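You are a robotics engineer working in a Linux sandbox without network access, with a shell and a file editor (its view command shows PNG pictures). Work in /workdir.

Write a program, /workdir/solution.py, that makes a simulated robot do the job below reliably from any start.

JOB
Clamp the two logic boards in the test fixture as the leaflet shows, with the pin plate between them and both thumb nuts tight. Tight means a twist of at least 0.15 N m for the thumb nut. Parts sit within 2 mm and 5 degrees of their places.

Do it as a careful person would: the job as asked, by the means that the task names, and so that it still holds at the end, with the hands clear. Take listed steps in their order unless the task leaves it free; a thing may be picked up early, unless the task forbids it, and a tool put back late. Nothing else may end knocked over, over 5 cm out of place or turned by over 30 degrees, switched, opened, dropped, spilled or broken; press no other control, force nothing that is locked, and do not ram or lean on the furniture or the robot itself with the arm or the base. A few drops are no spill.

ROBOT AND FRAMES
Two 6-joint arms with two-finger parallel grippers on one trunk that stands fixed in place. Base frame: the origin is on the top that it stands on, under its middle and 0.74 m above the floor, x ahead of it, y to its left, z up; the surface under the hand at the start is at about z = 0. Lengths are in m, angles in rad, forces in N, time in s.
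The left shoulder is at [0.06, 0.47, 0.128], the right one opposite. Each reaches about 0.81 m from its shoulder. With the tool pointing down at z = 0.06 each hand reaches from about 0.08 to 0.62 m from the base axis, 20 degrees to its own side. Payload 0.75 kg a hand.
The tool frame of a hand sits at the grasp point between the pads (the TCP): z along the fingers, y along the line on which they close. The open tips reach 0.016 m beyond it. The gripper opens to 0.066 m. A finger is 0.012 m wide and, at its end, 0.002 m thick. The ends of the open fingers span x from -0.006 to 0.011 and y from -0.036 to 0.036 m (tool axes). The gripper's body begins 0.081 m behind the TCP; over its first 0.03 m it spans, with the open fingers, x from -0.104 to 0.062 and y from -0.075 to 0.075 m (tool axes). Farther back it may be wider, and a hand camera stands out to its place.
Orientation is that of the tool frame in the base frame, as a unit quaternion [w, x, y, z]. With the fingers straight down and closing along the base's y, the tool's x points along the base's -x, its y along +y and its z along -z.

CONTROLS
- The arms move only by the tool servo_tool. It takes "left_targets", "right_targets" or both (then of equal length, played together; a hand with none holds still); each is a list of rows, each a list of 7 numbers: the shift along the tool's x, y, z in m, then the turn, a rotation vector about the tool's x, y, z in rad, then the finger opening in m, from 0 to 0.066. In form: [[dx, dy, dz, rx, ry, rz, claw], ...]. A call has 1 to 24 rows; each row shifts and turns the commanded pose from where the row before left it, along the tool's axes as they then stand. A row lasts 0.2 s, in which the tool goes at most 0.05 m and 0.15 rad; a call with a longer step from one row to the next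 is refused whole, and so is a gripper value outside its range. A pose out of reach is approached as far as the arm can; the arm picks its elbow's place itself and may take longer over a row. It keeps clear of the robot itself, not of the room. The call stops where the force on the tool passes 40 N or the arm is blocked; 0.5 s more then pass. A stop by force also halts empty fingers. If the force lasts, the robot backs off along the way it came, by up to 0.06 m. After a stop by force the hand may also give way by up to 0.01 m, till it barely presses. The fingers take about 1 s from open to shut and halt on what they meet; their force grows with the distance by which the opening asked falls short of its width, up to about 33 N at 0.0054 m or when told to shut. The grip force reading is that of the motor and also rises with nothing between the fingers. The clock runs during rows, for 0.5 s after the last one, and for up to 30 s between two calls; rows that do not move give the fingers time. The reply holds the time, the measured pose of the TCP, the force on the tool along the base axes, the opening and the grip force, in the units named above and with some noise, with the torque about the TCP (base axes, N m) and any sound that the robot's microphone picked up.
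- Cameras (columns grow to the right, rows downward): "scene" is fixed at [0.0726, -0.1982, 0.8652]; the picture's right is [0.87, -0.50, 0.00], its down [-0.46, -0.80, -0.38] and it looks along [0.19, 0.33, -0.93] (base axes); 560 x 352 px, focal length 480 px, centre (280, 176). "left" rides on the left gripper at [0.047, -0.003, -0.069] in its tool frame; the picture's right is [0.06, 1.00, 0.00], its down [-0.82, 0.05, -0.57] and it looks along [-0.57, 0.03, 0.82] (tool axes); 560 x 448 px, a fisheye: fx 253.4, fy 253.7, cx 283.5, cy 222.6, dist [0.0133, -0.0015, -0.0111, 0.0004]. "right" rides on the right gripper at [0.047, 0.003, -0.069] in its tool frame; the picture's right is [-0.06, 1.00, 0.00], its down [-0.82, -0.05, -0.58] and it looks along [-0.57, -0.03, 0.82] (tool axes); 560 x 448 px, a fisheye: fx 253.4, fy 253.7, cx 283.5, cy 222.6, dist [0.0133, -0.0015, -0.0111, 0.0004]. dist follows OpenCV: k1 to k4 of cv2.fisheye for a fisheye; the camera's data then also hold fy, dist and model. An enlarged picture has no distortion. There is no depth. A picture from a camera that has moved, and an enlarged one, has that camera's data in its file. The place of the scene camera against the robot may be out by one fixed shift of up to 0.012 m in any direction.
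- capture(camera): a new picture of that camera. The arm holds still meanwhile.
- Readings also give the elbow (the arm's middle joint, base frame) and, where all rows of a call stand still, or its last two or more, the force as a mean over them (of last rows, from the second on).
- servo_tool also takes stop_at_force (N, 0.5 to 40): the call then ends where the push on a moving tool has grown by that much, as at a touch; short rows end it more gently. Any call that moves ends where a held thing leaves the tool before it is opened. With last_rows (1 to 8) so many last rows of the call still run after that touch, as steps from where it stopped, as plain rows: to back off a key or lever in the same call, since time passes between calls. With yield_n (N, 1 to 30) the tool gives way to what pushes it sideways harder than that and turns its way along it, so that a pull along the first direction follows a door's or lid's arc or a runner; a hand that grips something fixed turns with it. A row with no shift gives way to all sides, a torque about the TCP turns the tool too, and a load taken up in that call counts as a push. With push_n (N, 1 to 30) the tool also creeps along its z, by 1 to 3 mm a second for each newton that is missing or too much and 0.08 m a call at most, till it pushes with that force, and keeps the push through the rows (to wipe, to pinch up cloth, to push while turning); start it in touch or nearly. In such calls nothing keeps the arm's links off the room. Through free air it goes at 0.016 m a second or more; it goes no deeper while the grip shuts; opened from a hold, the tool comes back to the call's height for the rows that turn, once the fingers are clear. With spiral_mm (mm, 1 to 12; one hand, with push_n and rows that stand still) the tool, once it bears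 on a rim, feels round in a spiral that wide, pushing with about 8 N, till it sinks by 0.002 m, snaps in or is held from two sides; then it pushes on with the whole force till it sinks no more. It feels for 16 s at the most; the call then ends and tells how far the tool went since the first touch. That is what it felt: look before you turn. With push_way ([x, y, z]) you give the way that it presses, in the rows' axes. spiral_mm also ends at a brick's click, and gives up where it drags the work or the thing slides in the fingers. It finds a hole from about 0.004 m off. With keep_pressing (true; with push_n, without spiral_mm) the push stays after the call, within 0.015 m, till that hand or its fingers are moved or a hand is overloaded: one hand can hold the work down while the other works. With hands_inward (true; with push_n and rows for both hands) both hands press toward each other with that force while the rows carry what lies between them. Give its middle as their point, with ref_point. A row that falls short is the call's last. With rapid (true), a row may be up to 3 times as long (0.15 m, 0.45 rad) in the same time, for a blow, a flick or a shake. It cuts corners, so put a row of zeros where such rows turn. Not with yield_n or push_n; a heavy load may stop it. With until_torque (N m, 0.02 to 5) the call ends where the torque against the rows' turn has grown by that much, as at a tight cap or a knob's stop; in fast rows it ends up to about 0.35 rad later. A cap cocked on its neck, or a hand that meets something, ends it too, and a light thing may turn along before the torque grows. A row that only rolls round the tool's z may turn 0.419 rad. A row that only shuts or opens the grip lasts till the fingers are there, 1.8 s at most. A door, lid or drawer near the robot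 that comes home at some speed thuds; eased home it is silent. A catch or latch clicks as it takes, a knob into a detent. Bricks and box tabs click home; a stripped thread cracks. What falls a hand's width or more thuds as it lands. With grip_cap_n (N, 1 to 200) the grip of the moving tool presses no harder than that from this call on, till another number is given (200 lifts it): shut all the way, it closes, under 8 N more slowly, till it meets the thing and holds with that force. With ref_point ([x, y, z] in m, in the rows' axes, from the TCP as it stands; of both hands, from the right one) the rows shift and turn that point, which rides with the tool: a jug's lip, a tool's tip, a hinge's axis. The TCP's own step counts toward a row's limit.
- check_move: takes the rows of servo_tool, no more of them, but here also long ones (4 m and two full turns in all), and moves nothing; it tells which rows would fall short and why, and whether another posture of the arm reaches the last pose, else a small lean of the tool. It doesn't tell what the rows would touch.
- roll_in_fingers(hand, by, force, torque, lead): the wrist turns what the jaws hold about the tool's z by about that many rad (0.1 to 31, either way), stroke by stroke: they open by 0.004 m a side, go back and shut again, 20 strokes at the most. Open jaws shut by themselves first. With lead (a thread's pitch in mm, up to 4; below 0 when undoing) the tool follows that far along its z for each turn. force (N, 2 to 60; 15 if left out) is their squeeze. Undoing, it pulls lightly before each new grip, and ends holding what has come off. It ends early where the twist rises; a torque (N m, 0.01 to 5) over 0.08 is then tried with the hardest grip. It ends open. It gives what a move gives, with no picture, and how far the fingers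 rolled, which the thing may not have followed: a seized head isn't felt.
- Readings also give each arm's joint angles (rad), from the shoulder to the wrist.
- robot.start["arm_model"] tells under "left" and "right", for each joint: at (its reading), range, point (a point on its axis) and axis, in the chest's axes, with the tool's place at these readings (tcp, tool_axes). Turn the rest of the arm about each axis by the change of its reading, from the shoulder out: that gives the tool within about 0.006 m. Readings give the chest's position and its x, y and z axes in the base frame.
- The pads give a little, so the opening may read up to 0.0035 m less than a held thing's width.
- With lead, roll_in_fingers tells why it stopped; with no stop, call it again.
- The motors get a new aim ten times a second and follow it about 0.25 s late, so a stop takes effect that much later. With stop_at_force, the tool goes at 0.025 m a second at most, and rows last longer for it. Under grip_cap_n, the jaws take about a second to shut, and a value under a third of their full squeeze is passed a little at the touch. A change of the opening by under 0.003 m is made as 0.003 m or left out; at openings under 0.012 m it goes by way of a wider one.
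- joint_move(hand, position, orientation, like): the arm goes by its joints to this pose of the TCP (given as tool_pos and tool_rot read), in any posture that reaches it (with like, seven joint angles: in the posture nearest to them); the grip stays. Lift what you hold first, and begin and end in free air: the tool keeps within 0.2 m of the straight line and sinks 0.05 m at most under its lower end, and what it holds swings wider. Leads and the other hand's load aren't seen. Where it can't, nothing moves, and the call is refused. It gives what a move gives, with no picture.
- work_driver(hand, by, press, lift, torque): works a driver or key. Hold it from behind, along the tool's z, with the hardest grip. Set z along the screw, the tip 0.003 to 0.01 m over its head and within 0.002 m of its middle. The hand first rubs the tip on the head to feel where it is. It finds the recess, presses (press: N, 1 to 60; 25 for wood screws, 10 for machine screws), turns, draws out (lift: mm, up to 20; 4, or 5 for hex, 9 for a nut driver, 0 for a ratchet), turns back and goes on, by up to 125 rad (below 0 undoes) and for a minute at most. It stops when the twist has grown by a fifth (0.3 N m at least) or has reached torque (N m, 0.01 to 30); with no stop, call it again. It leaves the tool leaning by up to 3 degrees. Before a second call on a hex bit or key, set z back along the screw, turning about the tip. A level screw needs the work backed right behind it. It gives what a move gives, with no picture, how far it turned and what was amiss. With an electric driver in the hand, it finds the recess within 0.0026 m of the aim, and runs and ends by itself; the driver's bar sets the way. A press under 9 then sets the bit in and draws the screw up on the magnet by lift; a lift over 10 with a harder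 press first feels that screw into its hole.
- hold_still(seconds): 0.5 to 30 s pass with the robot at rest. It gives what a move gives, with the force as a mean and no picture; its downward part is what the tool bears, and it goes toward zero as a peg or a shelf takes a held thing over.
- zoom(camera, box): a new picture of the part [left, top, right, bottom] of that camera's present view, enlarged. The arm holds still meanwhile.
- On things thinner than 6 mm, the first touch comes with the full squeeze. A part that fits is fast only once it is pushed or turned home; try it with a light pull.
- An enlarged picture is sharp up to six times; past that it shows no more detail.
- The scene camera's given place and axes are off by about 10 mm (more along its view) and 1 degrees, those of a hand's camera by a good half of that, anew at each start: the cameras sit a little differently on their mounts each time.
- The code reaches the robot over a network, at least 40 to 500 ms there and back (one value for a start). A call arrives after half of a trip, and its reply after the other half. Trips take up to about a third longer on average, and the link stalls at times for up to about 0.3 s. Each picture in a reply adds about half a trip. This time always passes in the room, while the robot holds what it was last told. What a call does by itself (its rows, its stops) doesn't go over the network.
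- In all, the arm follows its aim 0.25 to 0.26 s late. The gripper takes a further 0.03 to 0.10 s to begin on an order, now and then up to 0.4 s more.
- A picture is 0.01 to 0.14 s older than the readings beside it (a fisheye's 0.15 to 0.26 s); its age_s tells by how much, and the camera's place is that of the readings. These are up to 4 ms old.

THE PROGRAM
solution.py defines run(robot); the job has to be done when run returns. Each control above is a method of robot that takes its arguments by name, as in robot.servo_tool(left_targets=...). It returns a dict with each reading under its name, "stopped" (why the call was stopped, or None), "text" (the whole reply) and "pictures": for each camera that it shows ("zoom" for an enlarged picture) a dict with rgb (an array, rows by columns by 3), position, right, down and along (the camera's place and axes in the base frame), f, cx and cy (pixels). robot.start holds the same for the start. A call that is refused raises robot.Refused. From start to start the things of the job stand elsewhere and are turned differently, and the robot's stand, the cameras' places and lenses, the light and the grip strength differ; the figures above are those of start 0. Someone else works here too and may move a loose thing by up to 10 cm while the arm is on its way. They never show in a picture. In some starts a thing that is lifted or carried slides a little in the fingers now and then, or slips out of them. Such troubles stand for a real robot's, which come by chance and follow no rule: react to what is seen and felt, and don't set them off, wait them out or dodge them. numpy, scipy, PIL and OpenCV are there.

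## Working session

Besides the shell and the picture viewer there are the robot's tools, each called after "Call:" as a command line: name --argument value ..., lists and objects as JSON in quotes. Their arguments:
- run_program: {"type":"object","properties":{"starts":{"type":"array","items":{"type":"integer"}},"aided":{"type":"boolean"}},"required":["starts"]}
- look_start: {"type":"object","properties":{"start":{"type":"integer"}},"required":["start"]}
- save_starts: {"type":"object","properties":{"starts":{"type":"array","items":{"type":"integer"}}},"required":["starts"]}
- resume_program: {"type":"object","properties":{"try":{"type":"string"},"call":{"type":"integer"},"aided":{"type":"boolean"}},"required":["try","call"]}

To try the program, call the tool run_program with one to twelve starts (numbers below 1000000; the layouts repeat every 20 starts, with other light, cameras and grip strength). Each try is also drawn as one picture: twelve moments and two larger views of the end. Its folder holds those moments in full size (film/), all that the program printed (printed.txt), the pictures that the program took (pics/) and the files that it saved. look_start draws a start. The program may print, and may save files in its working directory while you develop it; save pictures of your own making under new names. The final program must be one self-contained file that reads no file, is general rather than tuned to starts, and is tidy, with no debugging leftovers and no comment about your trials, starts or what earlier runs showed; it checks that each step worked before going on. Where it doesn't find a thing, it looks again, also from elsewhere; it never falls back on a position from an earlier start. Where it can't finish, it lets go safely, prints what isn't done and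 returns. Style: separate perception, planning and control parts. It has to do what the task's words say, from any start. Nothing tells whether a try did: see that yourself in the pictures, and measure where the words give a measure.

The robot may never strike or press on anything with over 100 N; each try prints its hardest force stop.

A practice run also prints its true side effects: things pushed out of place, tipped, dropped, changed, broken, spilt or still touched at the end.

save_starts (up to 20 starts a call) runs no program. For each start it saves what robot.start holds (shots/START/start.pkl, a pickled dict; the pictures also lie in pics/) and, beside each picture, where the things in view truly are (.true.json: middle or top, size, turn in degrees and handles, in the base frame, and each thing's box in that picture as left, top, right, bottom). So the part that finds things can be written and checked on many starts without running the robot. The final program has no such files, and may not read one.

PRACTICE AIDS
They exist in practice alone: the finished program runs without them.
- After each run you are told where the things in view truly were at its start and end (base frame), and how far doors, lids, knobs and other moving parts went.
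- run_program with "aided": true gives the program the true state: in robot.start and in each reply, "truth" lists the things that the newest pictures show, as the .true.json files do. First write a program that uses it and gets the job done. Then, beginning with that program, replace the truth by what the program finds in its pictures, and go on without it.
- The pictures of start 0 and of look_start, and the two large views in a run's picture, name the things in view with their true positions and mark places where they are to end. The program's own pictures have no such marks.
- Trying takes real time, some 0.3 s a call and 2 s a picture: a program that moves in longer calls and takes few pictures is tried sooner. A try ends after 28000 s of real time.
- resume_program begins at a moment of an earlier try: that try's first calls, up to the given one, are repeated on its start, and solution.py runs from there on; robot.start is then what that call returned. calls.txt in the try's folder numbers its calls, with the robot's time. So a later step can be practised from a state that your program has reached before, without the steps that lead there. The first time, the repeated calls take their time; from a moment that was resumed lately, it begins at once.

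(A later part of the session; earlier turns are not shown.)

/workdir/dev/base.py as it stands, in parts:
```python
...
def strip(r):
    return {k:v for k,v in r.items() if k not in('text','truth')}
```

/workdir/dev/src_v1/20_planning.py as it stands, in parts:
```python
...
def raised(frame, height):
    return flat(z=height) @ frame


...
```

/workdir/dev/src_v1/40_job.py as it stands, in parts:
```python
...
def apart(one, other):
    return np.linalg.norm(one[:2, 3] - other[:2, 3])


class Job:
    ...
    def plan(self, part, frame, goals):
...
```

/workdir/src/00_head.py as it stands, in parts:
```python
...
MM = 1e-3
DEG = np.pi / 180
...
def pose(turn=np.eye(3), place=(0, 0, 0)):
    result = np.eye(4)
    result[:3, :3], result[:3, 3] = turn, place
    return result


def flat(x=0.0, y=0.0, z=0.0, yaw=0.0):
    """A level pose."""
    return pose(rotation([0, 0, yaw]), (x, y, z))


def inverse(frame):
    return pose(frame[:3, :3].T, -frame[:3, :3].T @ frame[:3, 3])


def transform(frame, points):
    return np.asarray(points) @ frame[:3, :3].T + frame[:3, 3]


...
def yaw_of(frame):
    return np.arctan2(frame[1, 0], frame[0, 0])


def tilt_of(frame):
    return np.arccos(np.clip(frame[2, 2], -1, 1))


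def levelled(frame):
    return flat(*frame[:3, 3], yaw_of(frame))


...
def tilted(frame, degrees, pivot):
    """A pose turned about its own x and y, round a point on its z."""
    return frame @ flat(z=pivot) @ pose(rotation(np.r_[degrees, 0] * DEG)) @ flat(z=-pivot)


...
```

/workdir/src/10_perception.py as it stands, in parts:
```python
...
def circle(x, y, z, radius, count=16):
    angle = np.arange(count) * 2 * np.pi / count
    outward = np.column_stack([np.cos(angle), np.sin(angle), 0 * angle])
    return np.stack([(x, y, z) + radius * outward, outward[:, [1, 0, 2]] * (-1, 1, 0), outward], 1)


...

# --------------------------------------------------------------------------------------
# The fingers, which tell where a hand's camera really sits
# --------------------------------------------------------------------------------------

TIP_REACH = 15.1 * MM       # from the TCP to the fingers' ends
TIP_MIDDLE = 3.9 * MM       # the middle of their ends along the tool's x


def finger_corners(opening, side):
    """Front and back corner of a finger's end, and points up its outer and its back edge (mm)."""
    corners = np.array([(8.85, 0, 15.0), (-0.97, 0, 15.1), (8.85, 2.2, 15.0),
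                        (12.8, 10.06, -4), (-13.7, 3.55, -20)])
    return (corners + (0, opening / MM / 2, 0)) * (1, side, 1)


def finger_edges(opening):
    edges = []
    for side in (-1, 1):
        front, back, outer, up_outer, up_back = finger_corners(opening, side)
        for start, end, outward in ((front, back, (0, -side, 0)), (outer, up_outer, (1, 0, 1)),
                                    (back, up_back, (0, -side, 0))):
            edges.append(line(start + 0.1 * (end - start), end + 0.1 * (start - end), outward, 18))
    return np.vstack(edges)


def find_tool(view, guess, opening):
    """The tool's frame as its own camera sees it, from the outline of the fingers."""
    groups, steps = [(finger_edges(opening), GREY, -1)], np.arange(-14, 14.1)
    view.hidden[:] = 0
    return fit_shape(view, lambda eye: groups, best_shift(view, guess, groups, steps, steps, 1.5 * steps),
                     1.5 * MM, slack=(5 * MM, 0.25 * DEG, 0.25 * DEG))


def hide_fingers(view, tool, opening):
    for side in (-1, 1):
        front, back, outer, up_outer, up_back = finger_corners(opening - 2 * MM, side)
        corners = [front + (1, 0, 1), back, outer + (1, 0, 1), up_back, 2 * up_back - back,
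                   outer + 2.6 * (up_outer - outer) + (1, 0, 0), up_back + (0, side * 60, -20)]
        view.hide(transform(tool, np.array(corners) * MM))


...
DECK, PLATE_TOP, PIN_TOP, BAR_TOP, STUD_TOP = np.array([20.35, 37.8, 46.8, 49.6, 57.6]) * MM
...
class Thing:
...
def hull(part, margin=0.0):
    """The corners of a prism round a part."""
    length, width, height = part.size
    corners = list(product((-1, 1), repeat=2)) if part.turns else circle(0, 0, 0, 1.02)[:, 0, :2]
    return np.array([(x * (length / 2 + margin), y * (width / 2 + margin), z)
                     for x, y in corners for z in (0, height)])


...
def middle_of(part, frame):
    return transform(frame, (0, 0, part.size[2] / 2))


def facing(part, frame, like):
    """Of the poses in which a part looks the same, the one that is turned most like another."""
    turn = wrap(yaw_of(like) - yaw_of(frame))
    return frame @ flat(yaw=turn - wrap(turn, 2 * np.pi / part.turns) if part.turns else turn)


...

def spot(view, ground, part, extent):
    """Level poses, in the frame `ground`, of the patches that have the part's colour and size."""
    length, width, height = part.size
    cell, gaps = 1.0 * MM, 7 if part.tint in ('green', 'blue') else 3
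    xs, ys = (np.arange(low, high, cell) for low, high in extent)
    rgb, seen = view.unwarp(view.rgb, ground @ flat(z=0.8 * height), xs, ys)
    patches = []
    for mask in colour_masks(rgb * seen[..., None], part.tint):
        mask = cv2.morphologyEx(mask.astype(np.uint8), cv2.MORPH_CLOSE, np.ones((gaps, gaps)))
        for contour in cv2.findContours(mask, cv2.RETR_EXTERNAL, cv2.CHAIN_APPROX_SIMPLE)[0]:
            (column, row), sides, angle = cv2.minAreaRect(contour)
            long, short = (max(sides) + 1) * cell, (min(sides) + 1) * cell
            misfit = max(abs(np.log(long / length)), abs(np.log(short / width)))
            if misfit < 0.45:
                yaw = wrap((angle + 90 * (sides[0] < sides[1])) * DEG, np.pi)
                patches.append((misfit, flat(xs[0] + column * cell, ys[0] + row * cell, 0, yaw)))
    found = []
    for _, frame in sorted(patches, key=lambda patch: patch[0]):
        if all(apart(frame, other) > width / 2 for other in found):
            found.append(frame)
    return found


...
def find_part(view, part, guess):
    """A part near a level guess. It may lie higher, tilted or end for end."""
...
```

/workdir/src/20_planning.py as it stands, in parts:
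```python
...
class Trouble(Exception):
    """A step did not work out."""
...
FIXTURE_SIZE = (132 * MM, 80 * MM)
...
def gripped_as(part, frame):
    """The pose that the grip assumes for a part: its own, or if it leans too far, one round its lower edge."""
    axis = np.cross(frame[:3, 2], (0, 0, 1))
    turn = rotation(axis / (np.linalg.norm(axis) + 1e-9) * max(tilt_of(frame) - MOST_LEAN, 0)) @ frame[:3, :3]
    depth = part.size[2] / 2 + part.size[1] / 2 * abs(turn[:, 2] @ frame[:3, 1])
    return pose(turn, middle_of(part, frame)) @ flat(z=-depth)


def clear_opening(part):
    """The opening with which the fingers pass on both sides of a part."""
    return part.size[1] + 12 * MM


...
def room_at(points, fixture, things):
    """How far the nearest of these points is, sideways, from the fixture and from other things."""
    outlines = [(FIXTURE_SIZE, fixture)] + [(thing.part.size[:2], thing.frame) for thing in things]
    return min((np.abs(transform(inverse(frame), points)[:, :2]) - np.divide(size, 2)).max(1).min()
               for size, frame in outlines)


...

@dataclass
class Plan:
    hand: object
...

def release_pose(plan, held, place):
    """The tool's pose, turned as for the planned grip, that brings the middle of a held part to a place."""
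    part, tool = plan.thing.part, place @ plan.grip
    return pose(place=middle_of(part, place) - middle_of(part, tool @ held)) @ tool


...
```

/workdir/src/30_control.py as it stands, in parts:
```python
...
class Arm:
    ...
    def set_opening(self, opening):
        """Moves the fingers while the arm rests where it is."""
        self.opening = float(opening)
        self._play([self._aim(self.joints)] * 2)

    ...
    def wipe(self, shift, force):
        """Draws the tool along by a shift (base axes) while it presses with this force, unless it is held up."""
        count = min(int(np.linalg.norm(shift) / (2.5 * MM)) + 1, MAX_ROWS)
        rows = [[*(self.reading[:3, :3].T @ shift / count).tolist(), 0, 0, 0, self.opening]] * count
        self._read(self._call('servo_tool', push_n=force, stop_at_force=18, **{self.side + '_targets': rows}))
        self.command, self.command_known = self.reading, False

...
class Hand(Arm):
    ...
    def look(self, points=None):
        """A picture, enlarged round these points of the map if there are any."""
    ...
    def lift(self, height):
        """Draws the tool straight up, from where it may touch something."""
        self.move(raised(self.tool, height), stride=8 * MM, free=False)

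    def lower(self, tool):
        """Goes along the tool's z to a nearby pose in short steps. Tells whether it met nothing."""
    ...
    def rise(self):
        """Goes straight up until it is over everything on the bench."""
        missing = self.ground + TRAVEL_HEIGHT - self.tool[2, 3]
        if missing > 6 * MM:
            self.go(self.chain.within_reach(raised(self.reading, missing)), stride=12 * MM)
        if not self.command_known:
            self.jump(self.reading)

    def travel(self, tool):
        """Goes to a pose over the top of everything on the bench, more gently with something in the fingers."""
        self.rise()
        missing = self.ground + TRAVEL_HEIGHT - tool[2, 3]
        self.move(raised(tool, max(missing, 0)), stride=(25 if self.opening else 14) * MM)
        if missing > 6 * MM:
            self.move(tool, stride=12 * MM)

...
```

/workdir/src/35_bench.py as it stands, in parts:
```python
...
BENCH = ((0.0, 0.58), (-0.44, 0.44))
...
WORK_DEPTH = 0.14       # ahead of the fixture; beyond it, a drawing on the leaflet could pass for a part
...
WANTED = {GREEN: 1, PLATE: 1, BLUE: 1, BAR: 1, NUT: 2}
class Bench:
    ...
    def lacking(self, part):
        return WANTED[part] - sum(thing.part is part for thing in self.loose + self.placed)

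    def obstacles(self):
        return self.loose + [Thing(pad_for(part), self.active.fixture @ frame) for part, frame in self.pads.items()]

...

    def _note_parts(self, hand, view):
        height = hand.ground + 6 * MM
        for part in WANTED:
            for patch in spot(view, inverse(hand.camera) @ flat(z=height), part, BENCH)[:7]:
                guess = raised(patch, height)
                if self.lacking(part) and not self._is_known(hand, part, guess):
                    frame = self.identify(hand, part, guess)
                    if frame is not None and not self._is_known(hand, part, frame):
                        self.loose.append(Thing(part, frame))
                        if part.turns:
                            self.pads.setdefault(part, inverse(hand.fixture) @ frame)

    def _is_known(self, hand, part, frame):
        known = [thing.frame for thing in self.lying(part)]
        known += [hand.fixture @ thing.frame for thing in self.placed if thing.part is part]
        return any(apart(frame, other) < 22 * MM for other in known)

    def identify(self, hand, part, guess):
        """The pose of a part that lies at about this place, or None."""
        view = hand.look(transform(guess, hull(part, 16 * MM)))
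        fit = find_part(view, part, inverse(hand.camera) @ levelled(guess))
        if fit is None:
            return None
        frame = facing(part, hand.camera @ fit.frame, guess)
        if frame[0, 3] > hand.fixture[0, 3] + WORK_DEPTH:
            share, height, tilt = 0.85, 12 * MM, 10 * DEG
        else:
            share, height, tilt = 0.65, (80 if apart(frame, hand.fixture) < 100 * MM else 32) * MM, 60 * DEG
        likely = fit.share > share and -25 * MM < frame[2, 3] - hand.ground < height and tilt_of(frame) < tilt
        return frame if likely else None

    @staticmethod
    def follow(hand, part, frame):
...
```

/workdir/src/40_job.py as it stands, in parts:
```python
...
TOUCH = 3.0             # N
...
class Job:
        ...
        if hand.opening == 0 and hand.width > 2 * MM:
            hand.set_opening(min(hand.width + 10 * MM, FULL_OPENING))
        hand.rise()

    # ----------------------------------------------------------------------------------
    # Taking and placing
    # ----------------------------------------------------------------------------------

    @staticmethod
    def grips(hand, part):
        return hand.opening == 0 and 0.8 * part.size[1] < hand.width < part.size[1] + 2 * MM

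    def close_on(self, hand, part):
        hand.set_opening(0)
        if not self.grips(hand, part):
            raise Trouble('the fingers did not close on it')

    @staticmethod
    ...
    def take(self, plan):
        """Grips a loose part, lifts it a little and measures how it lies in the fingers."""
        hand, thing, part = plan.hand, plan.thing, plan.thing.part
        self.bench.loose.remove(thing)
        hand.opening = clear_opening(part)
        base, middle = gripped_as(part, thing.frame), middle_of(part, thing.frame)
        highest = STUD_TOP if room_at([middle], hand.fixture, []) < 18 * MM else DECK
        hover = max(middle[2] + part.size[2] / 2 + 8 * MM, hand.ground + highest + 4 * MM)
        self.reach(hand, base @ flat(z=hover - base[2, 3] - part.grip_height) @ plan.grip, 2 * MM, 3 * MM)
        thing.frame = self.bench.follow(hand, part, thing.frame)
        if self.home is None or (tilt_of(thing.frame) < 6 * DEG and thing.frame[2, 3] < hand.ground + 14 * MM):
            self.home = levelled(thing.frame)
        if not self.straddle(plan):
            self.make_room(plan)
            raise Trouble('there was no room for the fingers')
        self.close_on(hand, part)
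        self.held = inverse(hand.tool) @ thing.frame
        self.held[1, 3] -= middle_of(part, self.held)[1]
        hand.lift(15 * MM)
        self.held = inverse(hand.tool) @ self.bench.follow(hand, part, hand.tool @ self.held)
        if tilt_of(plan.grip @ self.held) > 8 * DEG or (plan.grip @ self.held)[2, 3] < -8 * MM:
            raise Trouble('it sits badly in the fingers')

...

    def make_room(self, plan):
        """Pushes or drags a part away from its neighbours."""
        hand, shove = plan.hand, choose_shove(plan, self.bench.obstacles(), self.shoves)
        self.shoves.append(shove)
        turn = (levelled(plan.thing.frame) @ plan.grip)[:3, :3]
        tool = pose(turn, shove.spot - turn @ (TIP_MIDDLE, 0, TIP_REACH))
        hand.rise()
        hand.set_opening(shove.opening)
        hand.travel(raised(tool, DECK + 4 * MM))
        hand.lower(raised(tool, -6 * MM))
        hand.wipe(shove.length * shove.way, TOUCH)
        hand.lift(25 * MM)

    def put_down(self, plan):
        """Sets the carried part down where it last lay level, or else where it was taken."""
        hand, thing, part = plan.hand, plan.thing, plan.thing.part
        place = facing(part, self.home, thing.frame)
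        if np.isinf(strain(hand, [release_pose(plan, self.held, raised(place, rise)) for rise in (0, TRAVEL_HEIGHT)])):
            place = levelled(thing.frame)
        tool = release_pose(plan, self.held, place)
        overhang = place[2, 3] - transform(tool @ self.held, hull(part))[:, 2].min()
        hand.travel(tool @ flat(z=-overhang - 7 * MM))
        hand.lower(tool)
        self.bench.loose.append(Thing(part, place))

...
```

View /workdir/pics/a.png

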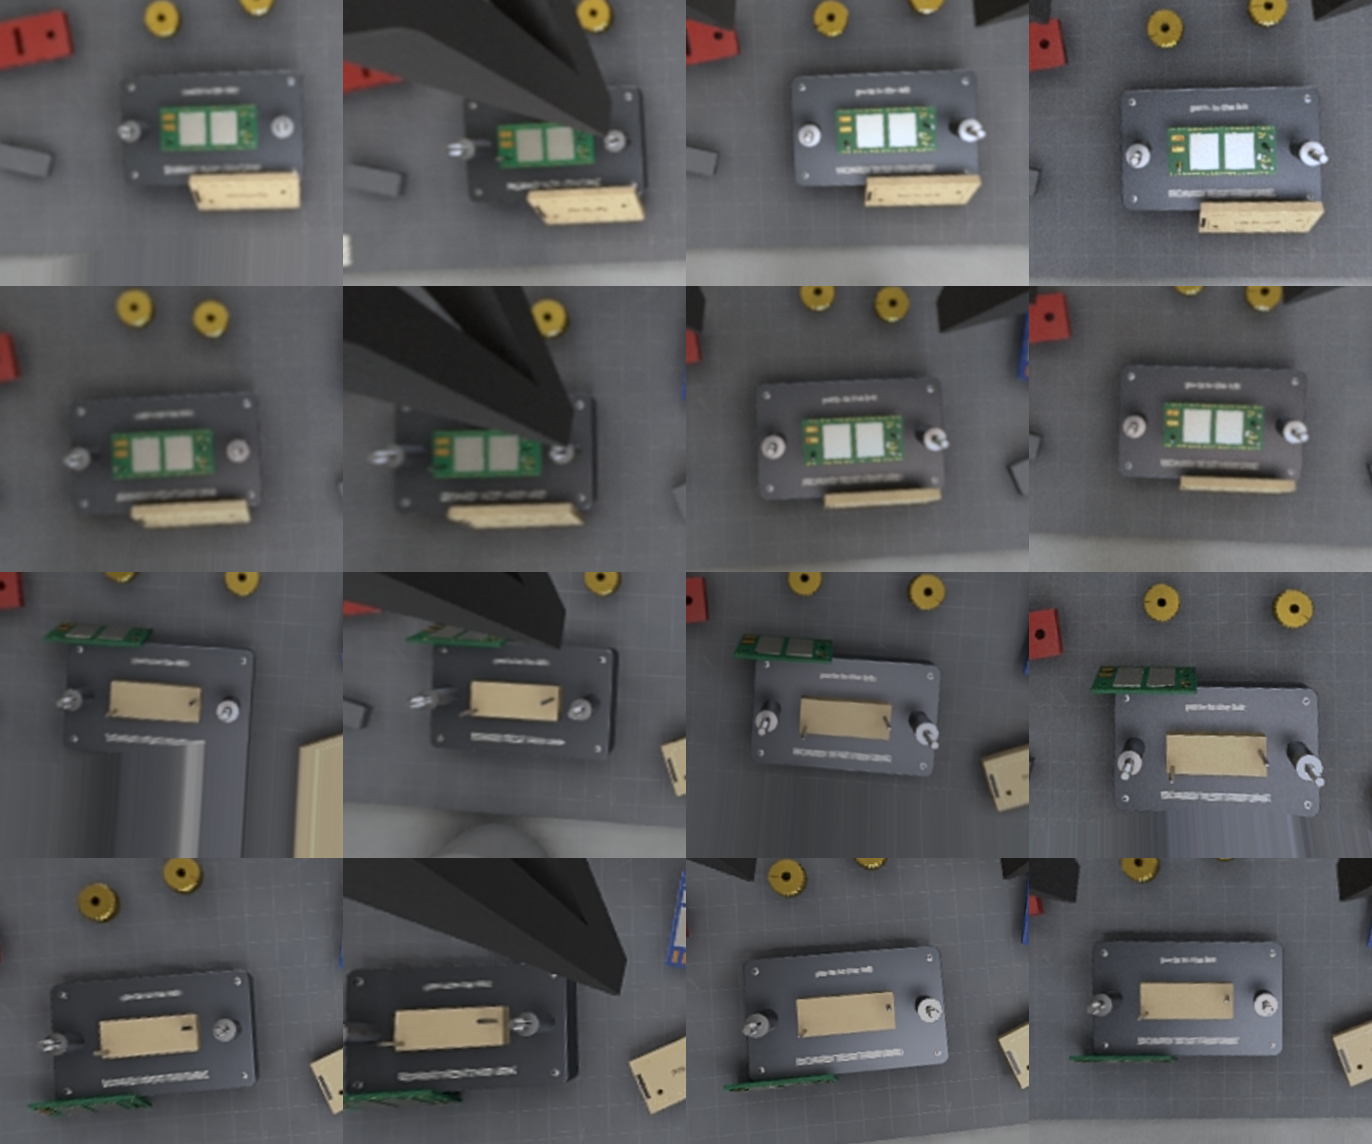

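```bash
cd /workdir; cp -r src src_040; python3 - <<'E'
def sub(f,a,b):
    s=open(f).read();assert s.count(a)==1,(f,a,s.count(a));open(f,'w').write(s.replace(a,b))
def cut(f,a,b,new):
    s=open(f).read();i=s.index(a);j=s.index(b,i);open(f,'w').write(s[:i]+new+s[j:])
V,P,B,J='src/10_perception.py','src/20_planning.py','src/35_bench.py','src/40_job.py'
sub(V,'''def spot(view, ground, part, extent):
    """Level poses, in the frame `ground`, of the patches that have the part's colour and size."""''','''def spot(view, ground, part, extent, on_edge=False):
    """Level poses, in the frame `ground`, of the patches that have the part's colour and size.

    A part that stands on edge may show as a mere strip.
    """''')
sub(V,'''            misfit = max(abs(np.log(long / length)), abs(np.log(short / width)))
''','''            misfit = max(abs(np.log(long / length)), np.log(short / width), 0 if on_edge else np.log(width / short))
''')
cut(P,'@dataclass\nclass Shove','def release_pose(','')
s=open(P).read()
open(P,'w').write(s.rstrip('\n')+'''


# --------------------------------------------------------------------------------------
# Freeing a fallen part that the fingers cannot get round
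# --------------------------------------------------------------------------------------

def nearest_wall(point, fixture):
    """The foot of the fixture's side next to a point (x along it, y outward), and half its length."""
    walls = [(fixture @ flat(yaw=k * np.pi / 2) @ flat(y=FIXTURE_SIZE[1 - k % 2] / 2), FIXTURE_SIZE[k % 2] / 2)
             for k in range(4)]
    return max(walls, key=lambda wall: transform(inverse(wall[0]), point)[1])


def propped_at(patch, fixture):
    """The rough pose of a flat part that leans on the fixture, if a patch lies along its side, else None."""
    wall, half = nearest_wall(patch[:3, 3], fixture)
    relative = inverse(wall) @ patch
    x, y, _ = relative[:3, 3]
    if abs(x) < half + 10 * MM and -8 * MM < y < 14 * MM and abs(relative[0, 0]) > 0.95:
        return tilted(wall @ flat(x, 5 * MM, 13 * MM), (-55, 0), 0)
    return None


def is_propped(thing, fixture):
    """Whether a flat part stands on its long edge and leans on the fixture."""
    relative = inverse(nearest_wall(thing.frame[:3, 3], fixture)[0]) @ thing.frame
    return (thing.part.turns > 0 and relative[1, 2] > np.sin(28 * DEG) and abs(relative[0, 0]) > 0.9
            and -8 * MM < relative[1, 3] < 20 * MM and relative[2, 3] < DECK + 2 * MM)


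@dataclass
class Shove:
    """A way to move a part with the fingers' ends."""
    tool: np.ndarray        # the pose in which they are set down
    opening: float
    way: np.ndarray         # the level direction in which they then go
    length: float
    cost: float             # mostly the room that is missing, in m

    def likeness(self, other):
        return max(self.way @ other.way, 0) * (apart(self.tool, other.tool) < 15 * MM)


def tips_at(point, like):
    """The tool's pose with the fingers' ends at a point, turned like another."""
    return pose(like[:3, :3], point) @ pose(place=(-TIP_MIDDLE, 0, -TIP_REACH))


def shortfall(frame, xs, ys, wanted, fixture, things):
    """How much of the wanted room is missing at a grid of points in a frame."""
    return max(wanted - room_at(transform(frame, list(product(xs, ys, [0]))), fixture, things), 0)


def pushes(plan, *surroundings):
    """Pushes against an end of a part, till its sides have passed what stands next to them."""
    (length, width, _), fixture = plan.thing.part.size, plan.hand.fixture
    grip, inner = levelled(plan.thing.frame) @ plan.grip, (-width / 4, width / 4)
    beside = [side * (width / 2 + out * MM) for side in (-1, 1) for out in (4, 12)]
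    for turn, veer, far in product((0, np.pi), np.array([0, -10, 10]) * DEG, np.arange(15, 70, 10) * MM):
        ahead = flat(*plan.thing.frame[:2, 3], plan.hand.ground, yaw_of(grip) + turn)
        start, way = ahead @ flat(x=-length / 2 - 13 * MM, yaw=veer), np.linspace(0, far, 6)
        landing = shortfall(start, (-7 * MM, 9 * MM), inner, 2 * MM, *surroundings)
        fingers = shortfall(start, way + 15 * MM, [0], 25 * MM, *surroundings)
        front = shortfall(ahead, way + length / 2, inner, 2 * MM, *surroundings)
        sides = shortfall(ahead, (far - 8 * MM, far + 8 * MM), beside, 8 * MM, *surroundings)
        outward = apart(ahead @ flat(x=far), fixture) - apart(ahead, fixture)
        cost = 3 * landing + 0.2 * fingers + front + sides + 0.05 * far + 0.02 * outward
        yield Shove(tips_at(start[:3, 3], grip), 12 * MM, start[:3, 0], far + 11 * MM, cost)


def drags(plan, *surroundings):
    """Drags with the fingers on a part's top. They go any way, but the fingers may slide."""
    part, frame, far = plan.thing.part, plan.thing.frame, 25 * MM
    tool = tips_at(transform(frame, (0, 0, part.size[2])), levelled(frame) @ plan.grip)
    points = transform(frame, np.vstack([hull(part) * (share, 1, 0) for share in (0, 0.3, 0.6, 1)]))
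    for way in circle(0, 0, 0, 1)[:, 0]:
        yield Shove(tool, 0.0, way, far, 10 * MM + 0.3 * (far - room_at(points + far * way, *surroundings)))


def slides(plan, *surroundings):
    """Pushes along the fixture's foot that take a propped part past the corner, where it falls flat."""
    part, frame = plan.thing.part, plan.thing.frame
    wall, half = nearest_wall(frame[:3, 3], plan.hand.fixture)
    middle, end = (inverse(wall) @ frame)[0, 3], part.size[0] / 2
    for sign, past in product((-1, 1), (15 * MM, 30 * MM, end + 5 * MM)):
        start, far = middle - sign * (end + 18 * MM), half + past - sign * middle
        landing = shortfall(wall, [start], [12 * MM], 8 * MM, *surroundings)
        front = shortfall(wall, middle + sign * (end + np.linspace(0, far, 8)), [12 * MM], 8 * MM, *surroundings)
        tool = tips_at(transform(wall, (start, 4 * MM, 0)), gripped_as(part, frame) @ plan.grip)
        yield Shove(tool, 0.0, sign * wall[:3, 0], far + 16 * MM, 3 * landing + front + 0.1 * far - 0.2 * past)


def choose_shove(plan, things, earlier):
    """The shove that frees a part best. One that was tried where the part still lies counts less."""
    hand, thing = plan.hand, plan.thing
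    if is_propped(thing, hand.fixture):
        kinds = [slides]
    else:
        kinds = [pushes, drags] if middle_of(thing.part, thing.frame)[2] < hand.ground + 14 * MM else [drags]
    return min((shove for kind in kinds for shove in kind(plan, hand.fixture, things)),
               key=lambda shove: shove.cost + 10 * MM * sum(map(shove.likeness, earlier)))
''')
cut(J,'    def make_room(','    def put_down(','''    def make_room(self, plan):
        """Shoves a part away from what keeps the fingers from it."""
        hand, shove = plan.hand, choose_shove(plan, self.bench.obstacles(), self.shoves)
        self.shoves.append(shove)
        hand.rise()
        hand.set_opening(shove.opening)
        hand.travel(raised(shove.tool, DECK + 4 * MM))
        hand.lower(raised(shove.tool, -6 * MM))
        hand.wipe(shove.length * shove.way, TOUCH)
        hand.lift(25 * MM)

''')
sub(J,'''        hand.opening = clear_opening(part)
        base, middle''','''        if is_propped(thing, hand.fixture):
            self.make_room(plan)
            raise Trouble('it was leaning on the fixture')
        hand.opening = clear_opening(part)
        base, middle''')
cut(B,'    def _note_parts(','    def _is_known(','''    def _note_parts(self, hand, view):
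        height = hand.ground + 6 * MM
        for part in filter(self.lacking, WANTED):
            patches = spot(view, inverse(hand.camera) @ flat(z=height), part, BENCH)[:7]
            for guess in [raised(patch, height) for patch in patches] + self._propped(hand, view, part):
                if self.lacking(part) and not self._is_known(hand, part, guess):
                    frame = self.identify(hand, part, guess)
                    if frame is not None and not self._is_known(hand, part, frame):
                        self.loose.append(Thing(part, frame))
                        if part.turns:
                            self.pads.setdefault(part, inverse(hand.fixture) @ frame)

    def _propped(self, hand, view, part):
        """The rough poses in which a flat part that has left its pad seems to lean on the fixture."""
        if part not in self.pads:
            return []
        plane = raised(hand.fixture, 12 * MM)
        patches = spot(view, inverse(hand.camera) @ plane, part, ((-0.16, 0.16), (-0.13, 0.13)), on_edge=True)
        return [frame for frame in (propped_at(plane @ patch, hand.fixture) for patch in patches) if frame is not None]

''')
cut(B,'    def identify(','    @staticmethod\n    def follow','''    def identify(self, hand, part, guess):
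        """The pose of a part that lies at about this place, or None."""
        view = hand.look(transform(guess, hull(part, 16 * MM)))
        fit = find_part(view, part, inverse(hand.camera) @ levelled(guess))
        if fit is not None:
            frame = facing(part, hand.camera @ fit.frame, guess)
            if frame[0, 3] > hand.fixture[0, 3] + WORK_DEPTH:
                share, height, tilt = 0.85, 12 * MM, 10 * DEG
            else:
                share, height, tilt = 0.65, (80 if apart(frame, hand.fixture) < 100 * MM else 32) * MM, 60 * DEG
            if fit.share > share and -25 * MM < frame[2, 3] - hand.ground < height and tilt_of(frame) < tilt:
                return frame
        return next(iter(self._propped(hand, view, part)), None)

''')
E
dev/build.sh dev/debug.py dev/place.py; awk 'length>120' src/*.py; python3 -m pyflakes src/40_job.py 2>/dev/null | head -0
```

```text
(no output)
```

Call:
run_program --starts '[1,7,10,13]'

```text
start 1: the program ran to its end; ended at 1175 s after 911 calls; force stops 0; side effects: none; picture: runs/042_start1/film.png
truly, at the start (base frame, m): green logic board middle [0.185, 0.125, 0.016], turned -104.0 degrees; pin plate middle [0.172, -0.17, 0.017], turned -69.0 degrees; blue logic board middle [0.272, -0.175, 0.016], turned -12.0 degrees; pressure bar middle [0.27, 0.145, 0.018], turned -81.0 degrees; thumb nut middle [0.287, 0.01, 0.014], turned 124.0 degrees; thumb nut middle [0.3, -0.06, 0.014], turned 90.0 degrees; test fixture leaflet middle [0.477, -0.108, 0.133], turned -92.0 degrees; test fixture middle [0.205, -0.025, 0.035], turned -90.0 degrees; grey job board middle [0.23, -0.025, 0.007], turned -90.0 degrees; pencil middle [0.553, -0.419, 0.089], turned -29.0 degrees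; pen middle [0.556, -0.45, 0.075], turned 29.0 degrees; marker pen middle [0.583, -0.418, 0.072], turned 17.0 degrees; pen middle [0.605, -0.421, 0.075], turned -152.0 degrees
truly, at the end (base frame, m): pin plate middle [0.205, -0.026, 0.041], turned -90.0 degrees; blue logic board middle [0.205, -0.025, 0.045], turned -90.0 degrees; pressure bar middle [0.205, -0.025, 0.051], turned -90.0 degrees; thumb nut middle [0.205, 0.027, 0.063], turned -54.0 degrees; thumb nut middle [0.205, -0.077, 0.063], turned -162.0 degrees; pencil middle [0.553, -0.419, 0.089], turned -29.0 degrees; pen middle [0.556, -0.45, 0.075], turned 29.0 degrees; test fixture leaflet middle [0.477, -0.108, 0.133], turned -92.0 degrees; marker pen middle [0.583, -0.418, 0.072], turned 17.0 degrees; tissue box middle [0.55, 0.505, 0.085], turned -82.0 degrees; pen middle [0.58, -0.462, 0.075], turned 91.0 degrees; pen middle [0.605, -0.421, 0.075], turned -152.0 degrees; pencil middle [0.608, -0.45, 0.089], turned 150.0 degrees; pen pot middle [0.581, -0.434, 0.049], turned -90.0 degrees; duct tape middle [0.55, -0.56, 0.024], turned -90.0 degrees; test fixture middle [0.205, -0.025, 0.035], turned -90.0 degrees
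green logic board: INJECTED at -45 24 0
pin plate: INJECTED at 20 -42 5
pin plate: it was leaning on the fixture
pin plate: there was no room for the fingers
blue logic board: INJECTED at 62 -22 20
pressure bar: INJECTED at -20 -42 5
pressure bar: there was no room for the fingers
pressure bar: it was leaning on the fixture
thumb nut: INJECTED at -40 55 0
thumb nut: INJECTED at -52 -26 0
Done: the boards are clamped and both thumb nuts are tight.

start 7: the program ran to its end; ended at 3100 s after 2611 calls; force stops 0; side effects: none; picture: runs/042_start7/film.png
truly, at the start (base frame, m): green logic board middle [0.185, 0.125, 0.016], turned -104.0 degrees; pin plate middle [0.172, -0.17, 0.017], turned -69.0 degrees; blue logic board middle [0.272, -0.175, 0.016], turned -12.0 degrees; pressure bar middle [0.27, 0.145, 0.018], turned -81.0 degrees; thumb nut middle [0.302, -0.009, 0.014], turned -120.0 degrees; thumb nut middle [0.315, -0.07, 0.014], turned 28.0 degrees; test fixture leaflet middle [0.476, 0.039, 0.133], turned -93.0 degrees; test fixture middle [0.205, -0.025, 0.035], turned -90.0 degrees; grey job board middle [0.23, -0.025, 0.007], turned -90.0 degrees; pencil middle [0.553, -0.419, 0.089], turned -29.0 degrees; marker pen middle [0.583, -0.418, 0.072], turned 17.0 degrees; pen middle [0.556, -0.45, 0.075], turned 29.0 degrees; pen middle [0.605, -0.421, 0.075], turned -152.0 degrees
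truly, at the end (base frame, m): pin plate middle [0.205, -0.025, 0.041], turned -90.0 degrees; blue logic board middle [0.205, -0.025, 0.045], turned -90.0 degrees; pressure bar middle [0.205, -0.025, 0.052], turned -90.0 degrees; thumb nut middle [0.215, 0.055, 0.019], turned 169.0 degrees; thumb nut middle [0.205, 0.027, 0.063], turned 76.0 degrees; pencil middle [0.553, -0.419, 0.089], turned -29.0 degrees; pen middle [0.556, -0.45, 0.075], turned 29.0 degrees; marker pen middle [0.583, -0.418, 0.072], turned 17.0 degrees; pen middle [0.58, -0.462, 0.075], turned 91.0 degrees; pen middle [0.605, -0.421, 0.075], turned -152.0 degrees; tissue box middle [0.55, 0.505, 0.085], turned -82.0 degrees; pencil middle [0.608, -0.45, 0.089], turned 150.0 degrees; pen pot middle [0.581, -0.434, 0.049], turned -90.0 degrees; test fixture leaflet middle [0.476, 0.039, 0.133], turned -93.0 degrees; duct tape middle [0.55, -0.56, 0.024], turned -90.0 degrees; test fixture middle [0.205, -0.025, 0.035], turned -90.0 degrees
green logic board: INJECTED at -83 0 90
green logic board: something is in the way
green logic board: there was no room for the fingers
pin plate: INJECTED at 20 -42 5
pin plate: it was leaning on the fixture
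pin plate: the right arm stopped in row 9 (right hand): the held thing left the tool; the commanded pose is now the measured one
blue logic board: INJECTED at 83 0 90
blue logic board: there was no room for the fingers
pressure bar: INJECTED at -45 -50 0
thumb nut: INJECTED at -20 0 0
thumb nut: it sits badly in the fingers
thumb nut: the right arm stopped in row 1 (right hand): the held thing left the tool; the commanded pose is now the measured one
thumb nut: the thumb nut is nowhere to be seen
thumb nut: it does not stay where it was seen
thumb nut: the thumb nut is nowhere to be seen
thumb nut: it does not stay where it was seen
thumb nut: the thumb nut is nowhere to be seen
thumb nut: it does not stay where it was seen
thumb nut: the thumb nut is nowhere to be seen
thumb nut: the thumb nut is nowhere to be seen
thumb nut: it does not stay where it was seen
thumb nut: the thumb nut is nowhere to be seen
thumb nut: the thumb nut is nowhere to be seen
thumb nut: it does not stay where it was seen
Gave up: the thumb nut would not go on. Not done: thumb nut

start 10: the program ran to its end; ended at 1499 s after 1023 calls; force stops 0; side effects: none; picture: runs/042_start10/film.png
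truly, at the start (base frame, m): green logic board middle [0.135, 0.125, 0.016], turned -104.0 degrees; pin plate middle [0.122, -0.17, 0.017], turned -69.0 degrees; blue logic board middle [0.222, -0.175, 0.016], turned -12.0 degrees; pressure bar middle [0.22, 0.145, 0.018], turned -81.0 degrees; thumb nut middle [0.25, 0.01, 0.014], turned 90.0 degrees; thumb nut middle [0.246, -0.078, 0.014], turned -125.0 degrees; test fixture leaflet middle [0.438, -0.018, 0.133], turned -86.0 degrees; grey job board middle [0.18, -0.025, 0.007], turned -90.0 degrees; test fixture middle [0.155, -0.025, 0.035], turned -90.0 degrees; pencil middle [0.503, -0.419, 0.089], turned -29.0 degrees; marker pen middle [0.533, -0.418, 0.072], turned 17.0 degrees; pen middle [0.555, -0.421, 0.075], turned -152.0 degrees; pen pot middle [0.531, -0.434, 0.049], turned -90.0 degrees; pen middle [0.53, -0.462, 0.075], turned 91.0 degrees; pencil middle [0.558, -0.45, 0.089], turned 150.0 degrees
truly, at the end (base frame, m): pin plate middle [0.154, -0.024, 0.041], turned -89.0 degrees; blue logic board middle [0.154, -0.024, 0.045], turned -89.0 degrees; pressure bar middle [0.154, -0.024, 0.051], turned -89.0 degrees; thumb nut middle [0.154, 0.029, 0.063], turned -146.0 degrees; thumb nut middle [0.155, -0.075, 0.063], turned -123.0 degrees; pen middle [0.555, -0.421, 0.075], turned -152.0 degrees; tissue box middle [0.5, 0.505, 0.085], turned -82.0 degrees; pen pot middle [0.531, -0.434, 0.049], turned -90.0 degrees; duct tape middle [0.5, -0.56, 0.024], turned -90.0 degrees; test fixture leaflet middle [0.438, -0.018, 0.133], turned -86.0 degrees; grey job board middle [0.18, -0.024, 0.007], turned -90.0 degrees; test fixture middle [0.154, -0.023, 0.035], turned -89.0 degrees
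green logic board: INJECTED at -45 24 0
green logic board: there was no room for the fingers
green logic board: it was leaning on the fixture
pin plate: INJECTED at 83 0 90
pin plate: there was no room for the fingers
blue logic board: INJECTED at 45 24 0
blue logic board: there was no room for the fingers
blue logic board: it was leaning on the fixture
pressure bar: INJECTED at -20 -42 5
pressure bar: it was leaning on the fixture
pressure bar: it was leaning on the fixture
pressure bar: it was leaning on the fixture
pressure bar: it was leaning on the fixture
thumb nut: INJECTED at 40 55 0
thumb nut: INJECTED at 80 0 0
Done: the boards are clamped and both thumb nuts are tight.

start 13: the program ran to its end; ended at 1430 s after 1073 calls; force stops 0; side effects: none; picture: runs/042_start13/film.png
truly, at the start (base frame, m): green logic board middle [0.185, 0.175, 0.016], turned -104.0 degrees; pin plate middle [0.172, -0.12, 0.017], turned -69.0 degrees; blue logic board middle [0.272, -0.125, 0.016], turned -12.0 degrees; pressure bar middle [0.27, 0.195, 0.018], turned -81.0 degrees; thumb nut middle [0.3, 0.06, 0.014], turned 90.0 degrees; thumb nut middle [0.316, 0.001, 0.014], turned -115.0 degrees; test fixture leaflet middle [0.486, 0.057, 0.133], turned -94.0 degrees; test fixture middle [0.205, 0.025, 0.035], turned -90.0 degrees; grey job board middle [0.23, 0.025, 0.007], turned -90.0 degrees
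truly, at the end (base frame, m): pin plate middle [0.204, 0.026, 0.041], turned -89.0 degrees; blue logic board middle [0.204, 0.026, 0.045], turned -89.0 degrees; pressure bar middle [0.204, 0.026, 0.051], turned 90.0 degrees; thumb nut middle [0.204, 0.078, 0.063], turned -145.0 degrees; thumb nut middle [0.205, -0.026, 0.063], turned -82.0 degrees; pencil middle [0.553, -0.369, 0.089], turned -29.0 degrees; pen middle [0.556, -0.4, 0.075], turned 29.0 degrees; marker pen middle [0.583, -0.368, 0.072], turned 17.0 degrees; pen middle [0.579, -0.413, 0.075], turned 91.0 degrees; pen middle [0.605, -0.371, 0.075], turned -152.0 degrees; pencil middle [0.608, -0.4, 0.089], turned 150.0 degrees; pen pot middle [0.581, -0.385, 0.049], turned -90.0 degrees; test fixture leaflet middle [0.486, 0.057, 0.133], turned -94.0 degrees; duct tape middle [0.55, -0.51, 0.024], turned -90.0 degrees; tissue box middle [0.55, 0.555, 0.085], turned -82.0 degrees; test fixture middle [0.204, 0.026, 0.035], turned -90.0 degrees
green logic board: INJECTED at -45 -50 0
green logic board: it was leaning on the fixture
pin plate: INJECTED at 45 -50 0
blue logic board: INJECTED at 80 -25 70
blue logic board: there was no room for the fingers
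blue logic board: there was no room for the fingers
pressure bar: INJECTED at -45 24 0
pressure bar: there was no room for the fingers
pressure bar: there was no room for the fingers
pressure bar: a pose is out of reach
pressure bar: there was no room for the fingers
pressure bar: there was no room for the fingers
pressure bar: there was no room for the fingers
thumb nut: INJECTED at -80 0 0
thumb nut: INJECTED at -52 -26 0
Done: the boards are clamped and both thumb nuts are tight.
```

```bash
cd /workdir && cat dev/build.sh && dev/build.sh && wc -l solution.py src/*.py && python3 -m pyflakes solution.py 2>/dev/null; awk 'length>120' solution.py | head; cat src/00_head.py
```

```text
#!/bin/bash
# usage: build.sh [extra files appended]
cd /workdir
python3 - "$@" <<'PY'
import sys,glob
parts=[open(f).read().strip('\n') for f in sorted(glob.glob('src/[0-9]*.py'))+sys.argv[1:]]
open('solution.py','w').write('\n\n\n'.join(parts)+'\n')
PY
python3 -m py_compile solution.py && rm -rf __pycache__
  1718 solution.py
    89 src/00_head.py
   581 src/10_perception.py
   344 src/20_planning.py
   232 src/30_control.py
   174 src/35_bench.py
   290 src/40_job.py
  3428 total
"""Clamps two logic boards and the pin plate in the test fixture and tightens both thumb nuts.

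The file has six parts: geometry, perception, planning, control, the bench and the job itself.
Poses are 4 x 4 matrices. A thing's own frame lies in the middle of its underside, x along
its length (ports at -x) and z up. Lengths are in m unless multiplied by MM.
"""
from dataclasses import dataclass, replace
from itertools import product

import cv2
import numpy as np
from scipy.spatial.transform import Rotation

MM = 1e-3
DEG = np.pi / 180


# ======================================================================================
# Geometry
# ======================================================================================

def rotation(vector):
    return Rotation.from_rotvec(vector).as_matrix()


def rotation_vector(matrix):
    return Rotation.from_matrix(matrix).as_rotvec()


def pose(turn=np.eye(3), place=(0, 0, 0)):
    result = np.eye(4)
    result[:3, :3], result[:3, 3] = turn, place
    return result


def flat(x=0.0, y=0.0, z=0.0, yaw=0.0):
    """A level pose."""
    return pose(rotation([0, 0, yaw]), (x, y, z))


def inverse(frame):
    return pose(frame[:3, :3].T, -frame[:3, :3].T @ frame[:3, 3])


def transform(frame, points):
    return np.asarray(points) @ frame[:3, :3].T + frame[:3, 3]


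def nudge(step):
    """The pose made of a shift and a rotation vector."""
    return pose(rotation(step[3:]), step[:3])


def difference(start, end):
    """The shift and rotation vector that lead from one pose to another, in the first one's axes."""
    change = inverse(start) @ end
    return np.r_[change[:3, 3], rotation_vector(change[:3, :3])]


def yaw_of(frame):
    return np.arctan2(frame[1, 0], frame[0, 0])


def tilt_of(frame):
    return np.arccos(np.clip(frame[2, 2], -1, 1))


def levelled(frame):
    return flat(*frame[:3, 3], yaw_of(frame))


def raised(frame, height):
    return flat(z=height) @ frame


def tilted(frame, degrees, pivot):
    """A pose turned about its own x and y, round a point on its z."""
    return frame @ flat(z=pivot) @ pose(rotation(np.r_[degrees, 0] * DEG)) @ flat(z=-pivot)


def apart(one, other):
    """The level distance between two poses."""
    return np.linalg.norm(one[:2, 3] - other[:2, 3])


def wrap(angle, period=2 * np.pi):
    return (angle + period / 2) % period - period / 2
```

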